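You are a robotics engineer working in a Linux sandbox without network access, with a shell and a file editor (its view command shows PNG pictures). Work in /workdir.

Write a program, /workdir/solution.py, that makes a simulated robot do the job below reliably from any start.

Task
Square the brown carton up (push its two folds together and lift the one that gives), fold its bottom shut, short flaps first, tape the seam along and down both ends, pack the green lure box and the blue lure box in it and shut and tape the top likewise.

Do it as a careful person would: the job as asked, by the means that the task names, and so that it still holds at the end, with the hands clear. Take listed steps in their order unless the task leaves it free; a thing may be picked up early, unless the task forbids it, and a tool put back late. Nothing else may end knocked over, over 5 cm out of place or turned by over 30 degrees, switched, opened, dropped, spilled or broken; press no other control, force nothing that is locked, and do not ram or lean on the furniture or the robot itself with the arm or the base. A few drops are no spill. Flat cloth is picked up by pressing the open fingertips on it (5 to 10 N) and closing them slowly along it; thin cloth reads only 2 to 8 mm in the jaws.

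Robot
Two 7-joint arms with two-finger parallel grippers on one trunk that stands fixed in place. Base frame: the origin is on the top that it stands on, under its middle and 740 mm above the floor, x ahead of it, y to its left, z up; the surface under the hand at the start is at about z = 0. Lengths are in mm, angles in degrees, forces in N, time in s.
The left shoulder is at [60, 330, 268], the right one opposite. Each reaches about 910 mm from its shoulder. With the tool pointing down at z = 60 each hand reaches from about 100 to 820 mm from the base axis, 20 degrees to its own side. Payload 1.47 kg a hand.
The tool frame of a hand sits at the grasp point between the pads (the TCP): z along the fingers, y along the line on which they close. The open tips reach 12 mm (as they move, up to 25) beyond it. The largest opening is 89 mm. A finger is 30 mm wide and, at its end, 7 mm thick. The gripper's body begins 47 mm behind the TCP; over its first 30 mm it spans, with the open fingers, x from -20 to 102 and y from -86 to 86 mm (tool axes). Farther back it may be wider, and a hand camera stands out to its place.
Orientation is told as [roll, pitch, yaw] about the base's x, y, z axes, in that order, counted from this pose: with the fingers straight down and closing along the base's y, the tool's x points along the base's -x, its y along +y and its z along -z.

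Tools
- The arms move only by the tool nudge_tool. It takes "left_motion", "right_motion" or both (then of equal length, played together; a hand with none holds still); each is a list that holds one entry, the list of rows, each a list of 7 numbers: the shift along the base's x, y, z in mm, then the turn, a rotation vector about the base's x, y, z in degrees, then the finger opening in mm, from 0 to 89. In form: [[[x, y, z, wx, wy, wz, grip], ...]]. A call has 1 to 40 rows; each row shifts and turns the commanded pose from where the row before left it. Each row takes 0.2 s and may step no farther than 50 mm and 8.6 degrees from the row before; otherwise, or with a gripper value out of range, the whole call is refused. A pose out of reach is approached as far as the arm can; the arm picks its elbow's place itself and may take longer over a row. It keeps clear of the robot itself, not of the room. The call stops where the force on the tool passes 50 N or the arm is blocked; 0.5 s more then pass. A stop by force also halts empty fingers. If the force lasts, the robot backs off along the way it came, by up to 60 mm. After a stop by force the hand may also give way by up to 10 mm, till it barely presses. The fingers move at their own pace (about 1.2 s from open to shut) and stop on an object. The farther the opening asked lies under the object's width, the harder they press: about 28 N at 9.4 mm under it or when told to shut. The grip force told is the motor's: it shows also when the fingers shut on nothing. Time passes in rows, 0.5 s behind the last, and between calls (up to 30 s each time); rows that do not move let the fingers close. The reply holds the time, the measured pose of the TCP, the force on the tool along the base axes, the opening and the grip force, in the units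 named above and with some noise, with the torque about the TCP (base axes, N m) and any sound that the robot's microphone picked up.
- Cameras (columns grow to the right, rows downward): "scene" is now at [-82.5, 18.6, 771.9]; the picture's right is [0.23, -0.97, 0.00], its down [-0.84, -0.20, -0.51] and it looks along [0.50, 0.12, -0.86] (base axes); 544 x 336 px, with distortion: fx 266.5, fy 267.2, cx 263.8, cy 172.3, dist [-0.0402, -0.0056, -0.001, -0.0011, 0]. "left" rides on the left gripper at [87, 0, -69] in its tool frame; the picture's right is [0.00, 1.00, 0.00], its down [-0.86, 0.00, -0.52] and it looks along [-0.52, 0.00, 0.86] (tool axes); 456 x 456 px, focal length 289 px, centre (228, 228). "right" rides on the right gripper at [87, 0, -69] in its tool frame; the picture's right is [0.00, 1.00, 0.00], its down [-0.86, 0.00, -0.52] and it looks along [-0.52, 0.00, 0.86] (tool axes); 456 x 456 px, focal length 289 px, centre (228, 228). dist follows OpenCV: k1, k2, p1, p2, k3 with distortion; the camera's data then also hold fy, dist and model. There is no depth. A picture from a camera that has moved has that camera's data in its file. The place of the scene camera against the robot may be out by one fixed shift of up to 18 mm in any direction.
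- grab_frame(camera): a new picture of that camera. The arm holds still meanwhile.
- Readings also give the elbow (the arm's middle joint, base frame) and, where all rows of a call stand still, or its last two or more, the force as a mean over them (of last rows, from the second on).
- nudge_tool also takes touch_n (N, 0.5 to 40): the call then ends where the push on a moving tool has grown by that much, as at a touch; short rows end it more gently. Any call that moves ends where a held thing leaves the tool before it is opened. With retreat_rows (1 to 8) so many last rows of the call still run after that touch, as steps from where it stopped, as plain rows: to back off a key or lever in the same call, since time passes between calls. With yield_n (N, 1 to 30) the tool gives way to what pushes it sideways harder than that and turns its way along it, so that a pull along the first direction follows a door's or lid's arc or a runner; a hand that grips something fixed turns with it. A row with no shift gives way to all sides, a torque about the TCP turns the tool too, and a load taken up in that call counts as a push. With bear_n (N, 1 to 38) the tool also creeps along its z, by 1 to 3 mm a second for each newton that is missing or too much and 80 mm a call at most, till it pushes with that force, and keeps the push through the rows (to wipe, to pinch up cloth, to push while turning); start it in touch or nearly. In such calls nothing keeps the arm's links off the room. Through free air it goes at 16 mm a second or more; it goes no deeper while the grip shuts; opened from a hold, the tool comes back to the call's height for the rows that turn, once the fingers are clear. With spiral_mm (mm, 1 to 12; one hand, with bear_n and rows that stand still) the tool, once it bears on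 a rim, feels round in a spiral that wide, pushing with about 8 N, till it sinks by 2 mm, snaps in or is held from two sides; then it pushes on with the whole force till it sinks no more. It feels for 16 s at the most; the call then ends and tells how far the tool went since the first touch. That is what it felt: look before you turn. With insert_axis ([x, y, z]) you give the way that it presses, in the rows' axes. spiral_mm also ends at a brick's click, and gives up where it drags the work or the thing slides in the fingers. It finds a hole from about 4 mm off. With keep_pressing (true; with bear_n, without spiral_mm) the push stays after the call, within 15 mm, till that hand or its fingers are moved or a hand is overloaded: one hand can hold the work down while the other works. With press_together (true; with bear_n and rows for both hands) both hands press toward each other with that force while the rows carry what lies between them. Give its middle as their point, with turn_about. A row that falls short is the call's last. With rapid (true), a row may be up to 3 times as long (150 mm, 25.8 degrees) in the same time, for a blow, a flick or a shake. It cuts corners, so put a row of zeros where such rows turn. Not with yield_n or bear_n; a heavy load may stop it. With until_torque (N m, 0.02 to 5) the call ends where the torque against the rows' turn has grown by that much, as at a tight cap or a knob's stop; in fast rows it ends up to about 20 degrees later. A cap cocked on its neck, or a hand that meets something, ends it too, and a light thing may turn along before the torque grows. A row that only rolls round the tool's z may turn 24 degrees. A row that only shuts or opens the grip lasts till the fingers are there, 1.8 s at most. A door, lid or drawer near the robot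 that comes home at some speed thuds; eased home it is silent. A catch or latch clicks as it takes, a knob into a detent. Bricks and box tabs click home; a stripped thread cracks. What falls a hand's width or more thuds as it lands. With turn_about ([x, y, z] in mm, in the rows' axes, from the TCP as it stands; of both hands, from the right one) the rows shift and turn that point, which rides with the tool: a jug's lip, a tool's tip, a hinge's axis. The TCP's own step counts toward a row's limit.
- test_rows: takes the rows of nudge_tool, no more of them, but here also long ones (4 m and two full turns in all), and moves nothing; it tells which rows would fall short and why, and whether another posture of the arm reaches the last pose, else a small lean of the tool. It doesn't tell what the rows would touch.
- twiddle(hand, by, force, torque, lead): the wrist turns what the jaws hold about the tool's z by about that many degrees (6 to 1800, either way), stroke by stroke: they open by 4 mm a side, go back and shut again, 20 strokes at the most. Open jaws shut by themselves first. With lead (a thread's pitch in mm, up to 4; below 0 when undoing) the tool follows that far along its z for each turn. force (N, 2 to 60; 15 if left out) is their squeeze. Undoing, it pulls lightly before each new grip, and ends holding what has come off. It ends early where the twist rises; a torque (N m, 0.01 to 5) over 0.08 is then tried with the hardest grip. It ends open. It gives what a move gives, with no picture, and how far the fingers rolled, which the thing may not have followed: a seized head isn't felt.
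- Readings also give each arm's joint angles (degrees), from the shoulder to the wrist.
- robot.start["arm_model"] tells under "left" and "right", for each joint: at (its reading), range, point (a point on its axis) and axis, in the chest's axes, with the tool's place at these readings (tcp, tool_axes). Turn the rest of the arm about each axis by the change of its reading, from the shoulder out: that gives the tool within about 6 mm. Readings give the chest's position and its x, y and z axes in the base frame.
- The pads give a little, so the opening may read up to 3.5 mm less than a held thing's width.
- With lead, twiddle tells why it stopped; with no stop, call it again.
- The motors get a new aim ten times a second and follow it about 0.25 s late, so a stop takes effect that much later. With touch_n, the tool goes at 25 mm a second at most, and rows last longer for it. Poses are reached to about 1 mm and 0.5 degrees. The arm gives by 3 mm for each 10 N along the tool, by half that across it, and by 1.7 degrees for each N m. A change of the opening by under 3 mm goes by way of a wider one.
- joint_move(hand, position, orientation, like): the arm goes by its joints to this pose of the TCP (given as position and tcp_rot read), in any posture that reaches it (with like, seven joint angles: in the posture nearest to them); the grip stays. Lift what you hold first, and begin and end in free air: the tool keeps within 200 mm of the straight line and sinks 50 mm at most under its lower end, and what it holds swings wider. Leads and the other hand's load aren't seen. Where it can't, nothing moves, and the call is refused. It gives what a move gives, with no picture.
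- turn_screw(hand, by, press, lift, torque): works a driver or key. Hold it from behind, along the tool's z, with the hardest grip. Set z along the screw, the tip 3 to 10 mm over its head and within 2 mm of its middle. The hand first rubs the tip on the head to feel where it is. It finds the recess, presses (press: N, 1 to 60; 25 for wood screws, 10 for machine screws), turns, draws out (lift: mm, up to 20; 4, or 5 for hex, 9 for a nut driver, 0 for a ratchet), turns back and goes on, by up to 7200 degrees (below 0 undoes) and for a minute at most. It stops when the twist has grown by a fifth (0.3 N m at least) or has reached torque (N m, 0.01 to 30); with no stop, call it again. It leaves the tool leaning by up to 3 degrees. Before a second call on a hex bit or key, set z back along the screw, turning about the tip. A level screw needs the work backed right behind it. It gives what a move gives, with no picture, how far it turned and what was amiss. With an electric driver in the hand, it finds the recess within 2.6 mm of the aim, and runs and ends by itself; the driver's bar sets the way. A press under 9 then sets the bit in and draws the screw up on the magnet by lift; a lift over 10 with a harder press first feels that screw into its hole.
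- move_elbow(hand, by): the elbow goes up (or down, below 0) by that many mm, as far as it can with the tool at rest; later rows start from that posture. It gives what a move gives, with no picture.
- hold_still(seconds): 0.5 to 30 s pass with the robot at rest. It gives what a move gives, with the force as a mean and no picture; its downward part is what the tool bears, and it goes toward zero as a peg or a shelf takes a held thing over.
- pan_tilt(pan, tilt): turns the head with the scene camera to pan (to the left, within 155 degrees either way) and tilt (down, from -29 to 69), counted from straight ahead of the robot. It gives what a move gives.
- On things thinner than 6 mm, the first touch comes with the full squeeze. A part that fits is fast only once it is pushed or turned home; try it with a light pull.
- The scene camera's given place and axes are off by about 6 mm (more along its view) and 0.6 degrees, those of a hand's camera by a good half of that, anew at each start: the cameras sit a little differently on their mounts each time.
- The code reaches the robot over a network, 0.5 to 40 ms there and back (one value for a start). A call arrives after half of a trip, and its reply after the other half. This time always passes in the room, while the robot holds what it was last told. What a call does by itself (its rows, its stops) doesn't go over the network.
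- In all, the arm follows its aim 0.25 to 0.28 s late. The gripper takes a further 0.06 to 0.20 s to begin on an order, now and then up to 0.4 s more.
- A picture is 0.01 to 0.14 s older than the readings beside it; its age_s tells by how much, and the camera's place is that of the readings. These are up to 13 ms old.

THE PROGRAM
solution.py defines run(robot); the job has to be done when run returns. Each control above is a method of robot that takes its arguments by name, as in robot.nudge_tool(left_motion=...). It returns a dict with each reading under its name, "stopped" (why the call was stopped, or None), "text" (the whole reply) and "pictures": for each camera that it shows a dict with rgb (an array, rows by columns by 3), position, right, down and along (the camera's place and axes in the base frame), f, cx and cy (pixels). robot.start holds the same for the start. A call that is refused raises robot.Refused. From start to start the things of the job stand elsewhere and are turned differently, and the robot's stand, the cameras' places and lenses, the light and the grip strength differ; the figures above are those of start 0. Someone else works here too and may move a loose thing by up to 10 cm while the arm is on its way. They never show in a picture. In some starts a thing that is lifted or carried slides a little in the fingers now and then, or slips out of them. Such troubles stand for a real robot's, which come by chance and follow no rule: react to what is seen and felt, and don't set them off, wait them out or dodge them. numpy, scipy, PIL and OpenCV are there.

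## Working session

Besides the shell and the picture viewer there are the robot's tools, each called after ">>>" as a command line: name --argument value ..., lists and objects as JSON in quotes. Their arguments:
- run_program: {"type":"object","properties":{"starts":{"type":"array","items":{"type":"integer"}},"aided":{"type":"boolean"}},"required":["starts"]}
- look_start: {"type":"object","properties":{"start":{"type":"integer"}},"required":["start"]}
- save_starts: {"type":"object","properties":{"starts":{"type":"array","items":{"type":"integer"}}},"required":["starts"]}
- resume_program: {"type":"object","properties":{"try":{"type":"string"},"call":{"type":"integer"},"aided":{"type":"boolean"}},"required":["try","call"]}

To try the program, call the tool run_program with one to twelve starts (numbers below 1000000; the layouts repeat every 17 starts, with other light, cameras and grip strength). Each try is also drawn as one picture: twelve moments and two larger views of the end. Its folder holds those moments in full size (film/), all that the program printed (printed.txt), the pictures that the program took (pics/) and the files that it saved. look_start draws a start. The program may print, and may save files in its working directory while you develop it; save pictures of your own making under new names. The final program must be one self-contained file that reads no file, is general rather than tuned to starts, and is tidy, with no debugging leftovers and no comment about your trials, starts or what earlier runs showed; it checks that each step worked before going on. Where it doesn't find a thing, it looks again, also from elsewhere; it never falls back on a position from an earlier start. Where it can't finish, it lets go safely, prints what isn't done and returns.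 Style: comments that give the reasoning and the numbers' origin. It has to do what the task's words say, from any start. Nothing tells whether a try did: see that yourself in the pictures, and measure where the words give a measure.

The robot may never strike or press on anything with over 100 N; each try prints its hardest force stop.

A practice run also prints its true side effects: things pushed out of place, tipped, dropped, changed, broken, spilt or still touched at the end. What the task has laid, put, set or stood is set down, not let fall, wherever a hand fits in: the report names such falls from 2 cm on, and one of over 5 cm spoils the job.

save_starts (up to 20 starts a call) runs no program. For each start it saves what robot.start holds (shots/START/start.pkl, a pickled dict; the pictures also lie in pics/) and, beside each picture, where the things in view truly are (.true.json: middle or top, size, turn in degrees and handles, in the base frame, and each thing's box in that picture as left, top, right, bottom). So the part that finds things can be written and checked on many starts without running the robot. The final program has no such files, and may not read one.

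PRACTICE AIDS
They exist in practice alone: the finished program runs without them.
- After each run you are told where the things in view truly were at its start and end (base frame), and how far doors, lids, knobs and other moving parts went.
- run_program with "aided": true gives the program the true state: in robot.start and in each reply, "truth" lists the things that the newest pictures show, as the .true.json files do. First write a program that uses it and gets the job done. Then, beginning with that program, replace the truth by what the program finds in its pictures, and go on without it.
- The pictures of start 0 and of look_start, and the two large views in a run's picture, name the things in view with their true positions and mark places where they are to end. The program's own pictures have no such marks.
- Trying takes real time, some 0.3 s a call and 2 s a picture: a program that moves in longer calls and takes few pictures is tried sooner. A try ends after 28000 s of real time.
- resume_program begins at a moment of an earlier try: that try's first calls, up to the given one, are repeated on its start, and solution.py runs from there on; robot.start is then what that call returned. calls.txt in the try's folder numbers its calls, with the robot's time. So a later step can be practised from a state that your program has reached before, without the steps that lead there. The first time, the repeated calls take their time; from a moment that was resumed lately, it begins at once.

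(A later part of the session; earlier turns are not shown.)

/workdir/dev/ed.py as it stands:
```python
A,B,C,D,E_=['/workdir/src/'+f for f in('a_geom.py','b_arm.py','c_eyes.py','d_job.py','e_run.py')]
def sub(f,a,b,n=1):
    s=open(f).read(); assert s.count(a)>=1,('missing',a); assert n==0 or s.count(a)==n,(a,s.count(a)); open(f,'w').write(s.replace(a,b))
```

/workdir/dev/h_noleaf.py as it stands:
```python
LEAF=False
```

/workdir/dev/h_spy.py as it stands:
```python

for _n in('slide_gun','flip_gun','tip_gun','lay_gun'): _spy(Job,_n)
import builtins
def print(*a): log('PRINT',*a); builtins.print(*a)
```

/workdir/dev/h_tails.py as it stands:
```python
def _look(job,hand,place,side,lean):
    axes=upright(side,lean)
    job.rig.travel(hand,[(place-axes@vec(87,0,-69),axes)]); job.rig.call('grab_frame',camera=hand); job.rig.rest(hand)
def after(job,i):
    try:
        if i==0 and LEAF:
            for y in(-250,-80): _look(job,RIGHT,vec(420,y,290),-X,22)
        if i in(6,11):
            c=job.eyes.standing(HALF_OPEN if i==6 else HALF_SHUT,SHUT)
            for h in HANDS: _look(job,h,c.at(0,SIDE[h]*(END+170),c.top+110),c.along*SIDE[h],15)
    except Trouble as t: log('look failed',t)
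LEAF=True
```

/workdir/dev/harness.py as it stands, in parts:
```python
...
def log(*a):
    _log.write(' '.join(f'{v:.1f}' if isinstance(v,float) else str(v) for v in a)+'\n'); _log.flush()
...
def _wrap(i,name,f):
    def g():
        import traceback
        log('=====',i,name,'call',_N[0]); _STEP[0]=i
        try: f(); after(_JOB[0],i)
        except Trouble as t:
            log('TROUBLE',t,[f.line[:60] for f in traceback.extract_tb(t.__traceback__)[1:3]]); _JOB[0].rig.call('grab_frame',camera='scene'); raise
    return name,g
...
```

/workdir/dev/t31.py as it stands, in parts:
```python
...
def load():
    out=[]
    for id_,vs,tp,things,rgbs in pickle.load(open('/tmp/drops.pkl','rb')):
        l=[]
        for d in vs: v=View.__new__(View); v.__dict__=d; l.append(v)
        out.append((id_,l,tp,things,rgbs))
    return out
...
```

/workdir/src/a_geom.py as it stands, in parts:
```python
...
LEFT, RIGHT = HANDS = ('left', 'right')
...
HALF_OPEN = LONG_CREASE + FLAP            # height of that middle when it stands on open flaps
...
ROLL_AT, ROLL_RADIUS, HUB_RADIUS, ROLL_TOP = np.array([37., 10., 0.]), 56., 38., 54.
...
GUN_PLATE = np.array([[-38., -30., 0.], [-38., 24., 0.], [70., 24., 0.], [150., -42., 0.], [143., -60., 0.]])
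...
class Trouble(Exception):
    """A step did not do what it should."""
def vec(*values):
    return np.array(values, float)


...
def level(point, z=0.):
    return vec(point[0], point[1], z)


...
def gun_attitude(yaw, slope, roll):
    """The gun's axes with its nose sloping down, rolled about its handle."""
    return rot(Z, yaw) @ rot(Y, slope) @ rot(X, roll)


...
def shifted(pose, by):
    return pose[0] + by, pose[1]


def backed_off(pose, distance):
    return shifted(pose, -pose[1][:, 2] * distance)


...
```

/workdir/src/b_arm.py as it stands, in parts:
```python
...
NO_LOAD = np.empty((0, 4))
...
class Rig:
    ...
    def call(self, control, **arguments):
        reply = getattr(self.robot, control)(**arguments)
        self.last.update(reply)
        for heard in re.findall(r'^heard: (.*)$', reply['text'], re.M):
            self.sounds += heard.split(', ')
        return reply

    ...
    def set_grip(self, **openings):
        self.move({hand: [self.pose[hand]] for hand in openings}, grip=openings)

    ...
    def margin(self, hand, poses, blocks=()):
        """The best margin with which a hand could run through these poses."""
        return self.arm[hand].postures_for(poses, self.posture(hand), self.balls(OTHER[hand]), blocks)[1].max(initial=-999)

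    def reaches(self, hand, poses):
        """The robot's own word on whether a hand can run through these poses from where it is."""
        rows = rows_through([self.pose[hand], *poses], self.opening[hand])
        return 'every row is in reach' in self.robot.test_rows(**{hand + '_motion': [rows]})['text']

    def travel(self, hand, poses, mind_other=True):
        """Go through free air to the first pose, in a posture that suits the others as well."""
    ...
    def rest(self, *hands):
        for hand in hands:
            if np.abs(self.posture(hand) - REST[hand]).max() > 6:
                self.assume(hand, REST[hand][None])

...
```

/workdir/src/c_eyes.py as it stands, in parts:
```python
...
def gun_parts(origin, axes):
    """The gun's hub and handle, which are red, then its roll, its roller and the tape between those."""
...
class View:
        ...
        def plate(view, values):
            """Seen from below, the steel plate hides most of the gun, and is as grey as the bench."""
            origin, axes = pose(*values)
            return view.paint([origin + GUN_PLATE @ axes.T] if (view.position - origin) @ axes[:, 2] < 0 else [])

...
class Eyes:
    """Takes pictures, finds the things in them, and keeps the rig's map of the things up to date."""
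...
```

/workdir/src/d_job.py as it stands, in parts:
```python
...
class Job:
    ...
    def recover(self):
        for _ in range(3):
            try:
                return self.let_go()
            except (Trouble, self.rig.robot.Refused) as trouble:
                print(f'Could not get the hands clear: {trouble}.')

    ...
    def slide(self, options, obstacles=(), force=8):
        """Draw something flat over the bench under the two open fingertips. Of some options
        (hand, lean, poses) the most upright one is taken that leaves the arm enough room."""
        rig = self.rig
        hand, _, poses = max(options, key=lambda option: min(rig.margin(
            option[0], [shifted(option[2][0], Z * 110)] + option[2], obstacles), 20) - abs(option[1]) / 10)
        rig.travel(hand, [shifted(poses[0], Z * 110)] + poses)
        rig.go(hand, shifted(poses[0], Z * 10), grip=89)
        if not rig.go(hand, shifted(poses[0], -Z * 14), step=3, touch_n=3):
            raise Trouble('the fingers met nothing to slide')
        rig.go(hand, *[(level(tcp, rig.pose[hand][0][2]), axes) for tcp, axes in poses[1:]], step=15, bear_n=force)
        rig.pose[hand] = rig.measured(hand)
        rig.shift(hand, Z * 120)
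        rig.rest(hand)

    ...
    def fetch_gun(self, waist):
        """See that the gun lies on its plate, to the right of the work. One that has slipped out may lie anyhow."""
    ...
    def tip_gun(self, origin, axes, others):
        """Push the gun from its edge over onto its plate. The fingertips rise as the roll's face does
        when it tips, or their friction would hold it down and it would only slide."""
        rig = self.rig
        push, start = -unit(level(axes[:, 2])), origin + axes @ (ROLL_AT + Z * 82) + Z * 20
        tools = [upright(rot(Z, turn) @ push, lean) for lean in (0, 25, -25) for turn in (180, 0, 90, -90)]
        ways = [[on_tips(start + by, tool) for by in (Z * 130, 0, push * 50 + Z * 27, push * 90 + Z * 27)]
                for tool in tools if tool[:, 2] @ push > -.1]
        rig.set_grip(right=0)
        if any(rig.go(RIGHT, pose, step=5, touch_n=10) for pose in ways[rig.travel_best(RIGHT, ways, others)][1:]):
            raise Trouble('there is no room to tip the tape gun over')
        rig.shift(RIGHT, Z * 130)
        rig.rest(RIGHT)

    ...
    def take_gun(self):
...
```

```bash
cd /workdir; f() { awk "/DROPPED/{f=1} /held_gun/{f=0} f" runs/084_start$1/log.txt | grep -vE "joint|pic left|find_|pic scene" | sed -E 's/(bbf|blue|brown|bw|fbf|green|lbf|rbf)[:@][^ ]* //g' | uniq -f3 | cut -c1-140; }; f 99 | head -42; echo; f 92 | grep -E "pic|>|PRINT|TROUBLE" | uniq -f3 | head -48
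```

```text
TROUBLE DROPPED at spot 3 ["('tape the bottom', lambda: self.tape(HALF_OPEN)),", 'self.strip(carton)']
PRINT Could not tape the bottom: DROPPED at spot 3.
#239 476s nudge L [235  -5 295] F[-0.6  0.7  0. ] w88.8   
===== 6 tape the bottom call 241
#242 483s nudge R [ 345 -478  345] F[ 0.  -0.4  0.2] w59.4   
#243 483s pic right redt@[249,-208,87]y-76t90
   > fallen_gun ([ 223.1 -216.4   90.2] ..)
#258 516s nudge R [ 345 -478  344] F[ 0.7 -1.  -0.2] w0.0 g23   
#260 524s nudge R [ 307 -212  101] F[-0.1 -0.2  0.3] w0.0 g22 {'touch_n': 10}  
#261 527s nudge R [ 260 -227  128] F[-0.1 -0.3 -0.3] w0.0 g23 {'touch_n': 10}  
#262 530s nudge R [ 219 -236  126] F[ 1.1  0.1 -0.3] w0.0 g23 {'touch_n': 10}  
#263 531s nudge R [ 222 -236  255] F[ 0.2 -0.4  0.4] w0.0 g23   
   > tip_gun None
#265 535s nudge R [ 345 -478  345] F[ 0.  -0.1  0.8] w59.7   
#266 535s pic right redt@[132,-249,29]y-26t0
   > fallen_gun ([ 132.2 -253.5    0. ] ..)
#281 554s pic right redt@[132,-249,29]y-26t0
#289 575s nudge R [ 345 -478  345] F[ 0.2  0.3 -0.5] w49.6   
PRINT Could not fetch the tape gun: the right hand cannot reach [ 170. -260.  148.].
#290 575s pic right redt@[132,-249,29]y-26t0
   > fallen_gun ([ 132.5 -253.5    0. ] ..)
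#306 609s nudge R [ 170 -262   89] F[ 0.1 -0.3  0.1] w88.3   
#307 611s nudge R [ 169 -264   73] F[-0.2 -0.3  1.4] w88.9 {'touch_n': 3} STOP row 6 (right hand): the force on the tool changed by as much 
#308 612s nudge R [ 182 -279   72] F[-0.6  5.8 10.6] w89.5 {'bear_n': 16}  
   !! ["right hand out of reach, approached as far as the arm can: row 2 (row 2: the arm would meet the robot's body; short by 2.0 mm and 0.
PRINT Could not fetch the tape gun: a pose is out of reach.
#309 614s nudge R [ 180 -274  287] F[ 0.2  0.1 -0.3] w88.3   
#311 618s pic right redt@[141,-259,29]y-27t0
   > fallen_gun ([ 139.  -263.9    0. ] ..)
#326 637s pic right redt@[141,-259,29]y-27t0
#334 658s nudge R [ 345 -478  345] F[ 0.2 -0.1 -0.1] w49.6   
PRINT Could not fetch the tape gun: the right hand cannot reach [ 179. -271.  148.].
#335 658s pic right redt@[141,-259,29]y-27t0
   > fallen_gun ([ 139.3 -264.1    0. ] ..)
#351 695s nudge R [ 174 -275   88] F[ 0.2  0.5 -0.1] w88.4   
#352 697s nudge R [ 175 -276   73] F[-0.2  1.1  1. ] w88.7 {'touch_n': 3} STOP row 7 (right hand): the force on the tool changed by as much 
#353 698s nudge R [ 182 -284   72] F[-2.3  5.4  9. ] w89.3 {'bear_n': 16}  
   !! ["right hand out of reach, approached as far as the arm can: row 1 (row 1: the arm would meet the robot's body; short by 3.0 mm and 1.
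PRINT Could not fetch the tape gun: a pose is out of reach.
#354 700s nudge R [ 184 -281  289] F[-0.1 -0.7  0.4] w88.5   
#356 704s pic right redt@[143,-260,29]y-27t0
   > fallen_gun ([ 140.5 -264.9    0. ] ..)

TROUBLE DROPPED at spot 0 ["('tape the bottom', lambda: self.tape(HALF_OPEN)),", 'self.strip(carton)']
PRINT Could not tape the bottom: DROPPED at spot 0.
#220 441s pic right redt@[304,-204,87]y-134t90
   > fallen_gun ([ 282.4 -183.6   90.2] ..)
   > tip_gun None
#243 495s pic right redt@[256,-159,87]y-147t90
   > fallen_gun ([ 240.6 -134.2   90.2] ..)
   > tip_gun None
#266 543s pic right lbf:90.0
#271 550s pic right redt@[220,-100,87]y-164t90
PRINT Could not fetch the tape gun: the tape gun is not where it was.
#274 556s pic right lbf:90.0
#284 570s pic right redt@[220,-100,87]y-164t90
#287 573s pic right lbf:90.0
   > fallen_gun ([215.3 -71.2  90.2] ..)
   > tip_gun None
#297 604s pic right lbf:90.0
#307 617s pic right redt@[203,-38,87]y179t90
#310 621s pic right lbf:90.0
   > fallen_gun ([209.2  -7.8  90.2] ..)
   > tip_gun None
#321 654s pic right rbf:90.0
#331 666s pic right redt@[207,22,87]y-166t59
#334 671s pic right rbf:90.0
   > fallen_gun ([218.   47.2  74.9] ..)
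   > drag None
#342 703s pic right rbf:89.9
#352 716s pic right redt@[208,25,85]y-164t57
#355 720s pic right rbf:89.9
   > fallen_gun ([218.8  51.5  73. ] ..)
PRINT Could not fetch the tape gun: the fingers met nothing to slide.
#362 743s pic right rbf:89.9
#372 756s pic right redt@[226,38,29]y-175t0
#375 759s pic right rbf:89.9
   > fallen_gun ([230.2  39.5   0. ] ..)
#377 761s pic right rbf:89.9
#385 781s pic right redt@[226,38,29]y-175t0
#388 785s pic right rbf:89.9
PRINT Could not fetch the tape gun: the gun is not to be seen as it should be.
#390 786s pic right rbf:89.9
#400 799s pic right redt@[226,38,29]y-175t0
#403 803s pic right rbf:89.9
   > fallen_gun ([230.4  39.4   0. ] ..)
   > drag None
#411 834s pic right redt@[340,-442,29]y146t0
   > slide_gun None
TROUBLE the tape gun does not come to lie as it should ["('tape the bottom', lambda: self.tape(HALF_OPEN)),", 'self.fetch_gun(waist)']
PRINT Could not tape the bottom: the tape gun does not come to lie as it should.
```

```bash
cd /workdir/dev; cat > e40.py <<'E'
from ed import *
sub(D,'''        """Push the gun from its edge over onto its plate. The fingertips rise as the roll's face does
        when it tips, or their friction would hold it down and it would only slide."""
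''','''        """Push the gun from its edge over onto its plate, 15 under the roll's top. Once they touch, the fingertips
        rise as that spot does when it tips, or their friction would hold it down and it would only slide."""
''')
sub(D,"origin + axes @ (ROLL_AT + Z * 82) + Z * 20","level(origin + axes @ (ROLL_AT + Z * 82), 2 * ROLL_RADIUS - 15)")
sub(D,"(Z * 130, 0, push * 50 + Z * 27, push * 90 + Z * 27)","(Z * 110, 0, push * 30, push * 65 + Z * 14, push * 95 + Z * 14)")
sub(D,'''        hand, _, poses = max(options, key=lambda option: min(rig.margin(
            option[0], [shifted(option[2][0], Z * 110)] + option[2], obstacles), 20) - abs(option[1]) / 10)
        rig.travel(hand, [shifted(poses[0], Z * 110)] + poses)
''','''        for hand, _, poses in sorted(options, key=lambda option: abs(option[1]) / 10 - min(rig.margin(
                option[0], [shifted(option[2][0], Z * 110)] + option[2], obstacles), 20)):
            rig.travel(hand, [shifted(poses[0], Z * 110)] + poses)
            if rig.reaches(hand, poses):
                break
            rig.rest(hand)
        else:
            raise Trouble('no hand can slide it')
''')
E
PYTHONPATH=. python3 e40.py; cat > h_edge.py <<'E'

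# practice only: stand the gun on its edge and fetch it
def _truth(job):
    for cam in('scene',RIGHT):
        t=[t for t in job.rig.call('grab_frame',camera=cam).get('truth',[]) if 'gun' in t['name']]
        if t: return t[0]['centre'],t[0]['yaw'],t[0]['tilt']
def _edge(self):
    rig=self.rig; rs=np.random.RandomState(int(abs(self.gun_home[0][0]*1000))%9999)
    body=np.vstack([*gun_parts(0,np.eye(3)),GUN_PLATE])
    for k,slope in enumerate((48,8,8,48)):
        self.take_gun()
        for _ in range(30):
            axes=gun_attitude(rs.uniform(-140,-60),slope,-90)
            o=level(vec(rs.uniform(260,370),rs.uniform(-380,-300),0)-axes@ROLL_AT,3-(body@axes[2]).min())
            go,ga=self.gun_in_hand; tool=axes@ga.T; end=(o-tool@go,tool)
            way=[shifted(end,Z*80),end,backed_off(end,60)]
            if rig.margin(RIGHT,way,[rig.things['carton']])>0: break
        rig.travel(RIGHT,way); rig.go(RIGHT,end,step=10)
        rig.load[RIGHT]=NO_LOAD; self.put_back=None; rig.set_grip(right=80); rig.go(RIGHT,way[2],step=10)
        self.recover(); t0=rig.last['time_s']
        log('DROP',k,_truth(self))
        for a in range(3):
            try: self.fetch_gun(HALF_OPEN); break
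            except (Trouble,rig.robot.Refused) as t: log('TROUBLE',t); self.recover()
        else: log('LOST',k,_truth(self)); return
        log('FETCHED',k,_truth(self),rig.last['time_s']-t0)
_s0=Job.steps
Job.steps=lambda self:_s0(self)+[_wrap(6,'edge',lambda:_once(self))]
def _once(self):
    Eyes.standing=lambda *a,**k:None
    try: _edge(self)
    except Trouble as t: log('CYCLE TROUBLE',t); self.recover()
E
./b 0 3 0 h_edge.py h_spy.py
```

```text
ok
```

>>> run_program --starts '[92,85,84]' --aided true

```text
start 92: the program ran to its end; ended at 400 s after 235 calls; force stops 0; side effects: none; picture: runs/085_start92/film.png
truly, at the start (base frame, mm): green lure box middle [192.0, 120.0, 16.0], turned 162.0 degrees; brown carton inside top [113.0, -149.0, 79.0], turned -72.0 degrees; blue lure box middle [249.0, 267.0, 16.0], turned 92.0 degrees; carton leaflet middle [596.0, -173.0, 133.0], turned -96.0 degrees; yellow wiping cloth middle [581.0, 176.0, 22.0]; brown carton back top flap middle [272.0, -254.0, 11.0], turned to 0.0 degrees (shut 90.0, open 0.0); red sock middle [437.0, 363.0, 22.0]; washing basket middle [622.0, 264.0, 25.0], turned -90.0 degrees; blue wiping cloth middle [623.0, 319.0, 21.0]; brown carton front top flap middle [225.0, -112.0, 2.0], turned to 0.0 degrees (shut 90.0, open 0.0); brown carton back wall middle [195.0, -280.0, 11.0], turned to 178.0 degrees (shut 90.0, open 0.0); brown carton left top flap middle [210.0, -80.0, 8.0], turned to 0.0 degrees (shut 90.0, open 0.0); brown carton left wall middle [137.0, -104.0, 8.0], turned to 2.0 degrees (shut 90.0, open 0.0); red tape gun middle [275.0, -505.0, 29.0], turned 17.0 degrees; brown carton back bottom flap middle [118.0, -305.0, 11.0], turned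 to 0.0 degrees (shut 90.0, open 0.0)
truly, at the end (base frame, mm): brown carton middle [202.0, -13.0, 119.0], turned -72.0 degrees; green lure box middle [117.0, 123.0, 16.0], turned -120.0 degrees; brown carton inside top [275.0, 10.0, 156.0], turned -72.0 degrees; blue lure box middle [249.0, 267.0, 16.0], turned 92.0 degrees; red tape gun middle [273.0, -508.0, 29.0], turned 14.0 degrees; red sock middle [437.0, 363.0, 22.0]; brown carton left bottom flap middle [246.0, 94.0, 196.0], turned to -1.2 degrees (shut 90.0, open 0.0); red sock middle [421.0, -670.0, 24.0]; brown carton right bottom flap middle [312.0, -121.0, 196.0], turned to -0.0 degrees (shut 90.0, open 0.0); brown carton left wall middle [246.0, 93.0, 119.0], turned to 71.5 degrees (shut 90.0, open 0.0); brown carton right wall middle [312.0, -121.0, 119.0], turned to 71.5 degrees (shut 90.0, open 0.0); teal t-shirt middle [626.0, -579.0, 39.0]; shirt basket middle [622.0, -576.0, 35.0], turned -90.0 degrees
truly, parts that move: brown carton back top flap turns from 90 (shut) to 0 (open) degrees: 0 at the start, 0 to 0.1 on the way, 0.1 at the end; brown carton front top flap turns from 90 (shut) to 0 (open) degrees: 0 at the start, 0 to 1.2 on the way, 1.1 at the end; brown carton back wall turns from 90 (shut) to 0 (open) degrees: 178 at the start, 66.4 to 178 on the way, 108.5 at the end; brown carton left top flap turns from 90 (shut) to 0 (open) degrees: 0 at the start, 0 to 0.4 on the way, 0.3 at the end; brown carton left wall turns from 90 (shut) to 0 (open) degrees: 2 at the start, 2 to 113.6 on the way, 71.5 at the end; brown carton back bottom flap turns from 90 (shut) to 0 (open) degrees: 0 at the start, -1.2 to 0.1 on the way, -1.2 at the end; brown carton right top flap turns from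 90 (shut) to 0 (open) degrees: -0 at the start, -0 to -0 on the way, -0 at the end; brown carton right wall turns from 90 (shut) to 0 (open) degrees: 2 at the start, 2 to 113.6 on the way, 71.5 at the end
Could not fetch the tape gun: the tape gun is not where it was.
Could not fetch the tape gun: the right hand cannot reach [ 217. -309.  148.].
The carton is packed and taped.

start 85: the program ran to its end; ended at 436 s after 248 calls; force stops 0; side effects: none; picture: runs/085_start85/film.png
truly, at the start (base frame, mm): green lure box middle [296.0, 145.0, 16.0], turned 12.0 degrees; brown carton inside top [203.0, -73.0, 79.0], turned -3.0 degrees; blue lure box middle [223.0, 287.0, 16.0], turned 149.0 degrees; carton leaflet middle [585.0, -163.0, 133.0], turned -86.0 degrees; red sock middle [437.0, 363.0, 22.0]; teal t-shirt middle [626.0, -580.0, 39.0]; shirt basket middle [622.0, -576.0, 35.0], turned -90.0 degrees; brown carton back bottom flap middle [350.0, -125.0, 11.0], turned to 0.0 degrees (shut 90.0, open 0.0); blue wiping cloth middle [624.0, 318.0, 21.0]; washing basket middle [622.0, 264.0, 25.0], turned -90.0 degrees; yellow wiping cloth middle [581.0, 176.0, 22.0]; brown carton back wall middle [354.0, -43.0, 11.0], turned to 178.0 degrees (shut 90.0, open 0.0); red tape gun middle [189.0, -512.0, 29.0], turned 12.0 degrees; brown carton back top flap middle [358.0, 38.0, 11.0], turned to 0.0 degrees (shut 90.0, open 0.0)
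truly, at the end (base frame, mm): brown carton middle [215.0, 26.0, 119.0], turned -59.0 degrees; green lure box middle [163.0, 193.0, 16.0], turned 1.0 degrees; brown carton inside top [281.0, 65.0, 156.0], turned -59.0 degrees; blue lure box middle [262.0, 314.0, 16.0], turned 180.0 degrees; red tape gun middle [273.0, -509.0, 29.0], turned 14.0 degrees; red sock middle [437.0, 363.0, 22.0]; brown carton left bottom flap middle [235.0, 130.0, 196.0], turned to -1.0 degrees (shut 90.0, open 0.0); red sock middle [420.0, -670.0, 24.0]; brown carton left wall middle [235.0, 129.0, 119.0], turned to 63.4 degrees (shut 90.0, open 0.0); teal t-shirt middle [626.0, -580.0, 39.0]; brown carton back bottom flap middle [367.0, 39.0, 200.0], turned to 0.2 degrees (shut 90.0, open 0.0); brown carton left top flap middle [235.0, 129.0, 42.0], turned to 0.3 degrees (shut 90.0, open 0.0); brown carton right bottom flap middle [347.0, -64.0, 196.0], turned to -0.0 degrees (shut 90.0, open 0.0); shirt basket middle [622.0, -576.0, 35.0], turned -90.0 degrees; brown carton front bottom flap middle [215.0, 26.0, 200.0], turned to 0.3 degrees (shut 90.0, open 0.0)
truly, parts that move: brown carton back bottom flap turns from 90 (shut) to 0 (open) degrees: 0 at the start, -0.4 to 0.2 on the way, 0.2 at the end; brown carton back wall turns from 90 (shut) to 0 (open) degrees: 178 at the start, 75.5 to 178 on the way, 116.6 at the end; brown carton back top flap turns from 90 (shut) to 0 (open) degrees: 0 at the start, 0 to 0.6 on the way, 0.6 at the end; brown carton left bottom flap turns from 90 (shut) to 0 (open) degrees: 0 at the start, -5.7 to 2.9 on the way, -1 at the end; brown carton front bottom flap turns from 90 (shut) to 0 (open) degrees: 0 at the start, 0 to 0.3 on the way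, 0.3 at the end; brown carton left wall turns from 90 (shut) to 0 (open) degrees: 2 at the start, 2 to 104.5 on the way, 63.4 at the end; brown carton right bottom flap turns from 90 (shut) to 0 (open) degrees: -0 at the start, -0 to -0 on the way, -0 at the end; brown carton left top flap turns from 90 (shut) to 0 (open) degrees: 0 at the start, 0 to 0.4 on the way, 0.3 at the end
Could not slide the carton into place and set the head camera: what the right hand held has slipped out.
Could not fetch the tape gun: the tape gun is not where it was.
The carton is packed and taped.

start 84: the program ran to its end; ended at 261 s after 142 calls; force stops 0; side effects: none; picture: runs/085_start84/film.png
truly, at the start (base frame, mm): green lure box middle [129.0, 113.0, 16.0], turned -36.0 degrees; brown carton inside top [117.0, -91.0, 79.0], turned -107.0 degrees; blue lure box middle [299.0, 316.0, 16.0], turned -98.0 degrees; red sock middle [437.0, 363.0, 22.0]; carton leaflet middle [556.0, -166.0, 133.0], turned -92.0 degrees; blue wiping cloth middle [623.0, 319.0, 21.0]; yellow wiping cloth middle [581.0, 176.0, 22.0]; washing basket middle [622.0, 264.0, 25.0], turned -90.0 degrees; brown carton left top flap middle [237.0, -92.0, 8.0], turned to 0.0 degrees (shut 90.0, open 0.0); brown carton front top flap middle [230.0, -126.0, 2.0], turned to 0.0 degrees (shut 90.0, open 0.0); brown carton left wall middle [163.0, -69.0, 8.0], turned to 2.0 degrees (shut 90.0, open 0.0); brown carton back top flap middle [186.0, -269.0, 11.0], turned to 0.0 degrees (shut 90.0, open 0.0); brown carton left bottom flap middle [89.0, -46.0, 8.0], turned to 0.0 degrees (shut 90.0, open 0.0)
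truly, at the end (base frame, mm): brown carton middle [213.0, -21.0, 119.0], turned -66.0 degrees; green lure box middle [86.0, 134.0, 16.0], turned 0.0 degrees; brown carton inside top [283.0, 10.0, 156.0], turned -66.0 degrees; blue lure box middle [270.0, 318.0, 16.0], turned -150.0 degrees; red tape gun middle [196.0, -539.0, 29.0], turned 26.0 degrees; red sock middle [437.0, 363.0, 22.0]; red sock middle [421.0, -670.0, 24.0]; brown carton right bottom flap middle [335.0, -123.0, 196.0], turned to -0.0 degrees (shut 90.0, open 0.0); brown carton left bottom flap middle [245.0, 83.0, 196.0], turned to -1.4 degrees (shut 90.0, open 0.0); brown carton right wall middle [335.0, -123.0, 119.0], turned to 65.6 degrees (shut 90.0, open 0.0); brown carton left wall middle [245.0, 82.0, 119.0], turned to 65.6 degrees (shut 90.0, open 0.0); teal t-shirt middle [626.0, -579.0, 39.0]; shirt basket middle [622.0, -576.0, 35.0], turned -90.0 degrees
truly, parts that move: brown carton left top flap turns from 90 (shut) to 0 (open) degrees: 0 at the start, 0 to 0.4 on the way, 0.3 at the end; brown carton front top flap turns from 90 (shut) to 0 (open) degrees: 0 at the start, 0 to 1.4 on the way, 1.3 at the end; brown carton left wall turns from 90 (shut) to 0 (open) degrees: 2 at the start, 2 to 104.5 on the way, 65.6 at the end; brown carton back top flap turns from 90 (shut) to 0 (open) degrees: 0 at the start, 0 to 0 on the way, 0 at the end; brown carton left bottom flap turns from 90 (shut) to 0 (open) degrees: 0 at the start, -5.9 to 1.9 on the way, -1.4 at the end; brown carton front bottom flap turns from 90 (shut) to 0 (open) degrees: 0 at the start, 0 to 1.3 on the way, 1.3 at the end; brown carton back wall turns from 90 (shut) to 0 (open) degrees: 178 at the start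, 75.5 to 178 on the way, 114.4 at the end; brown carton back bottom flap turns from 90 (shut) to 0 (open) degrees: 0 at the start, -1.3 to 0.5 on the way, -1.3 at the end
The carton is packed and taped.
```

```bash
cd /workdir; for s in 92 85 84; do echo "--- $s"; awk '/===== 6/{f=1} f' runs/085_start$s/log.txt | grep -E "DROP|LOST|FETCHED|TROUBLE|PRINT|Traceback|> (drag|slide_gun|flip_gun|tip_gun|lay_gun)" | cut -c1-120 | sed 's/ None//' | tr '\n' ' ' | sed 's/DROP/\nDROP/g; s/  */ /g'; echo; done
```

```text
--- 92

DROP 0 ([335.0, -315.0, 87.0], -110.0, 90) PRINT Could not fetch the tape gun: the tape gun is not where it was. > tip_gun PRINT Could not fetch the tape gun: the right hand cannot reach [ 217. -309. 148.]. > drag > slide_gun FETCHED 0 ([272.0, -496.0, 29.0], -8.0, 0) 96.9 > slide_gun CYCLE TROUBLE the right hand cannot reach [ 434. -313. 178.] PRINT The carton is packed and taped. 
--- 85

DROP 0 ([380.0, -310.0, 87.0], -70.0, 90) PRINT Could not fetch the tape gun: the tape gun is not where it was. > tip_gun > slide_gun > slide_gun FETCHED 0 ([270.0, -504.0, 29.0], 4.0, 0) 101.4 > slide_gun CYCLE TROUBLE stopped (right hand): the arm was blocked (hand on something outside); the commanded pose is now the measu PRINT The carton is packed and taped. 
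--- 84
CYCLE TROUBLE stopped in row 8 (right hand): the held thing left the tool; the commanded pose is now the measured one PRINT The carton is packed and taped. 
```

```bash
cd /workdir/dev; cp -r ../src ../src_085; ./b 0 99 0 h_tails.py h_noleaf.py h_spy.py
```

```text
ok
```

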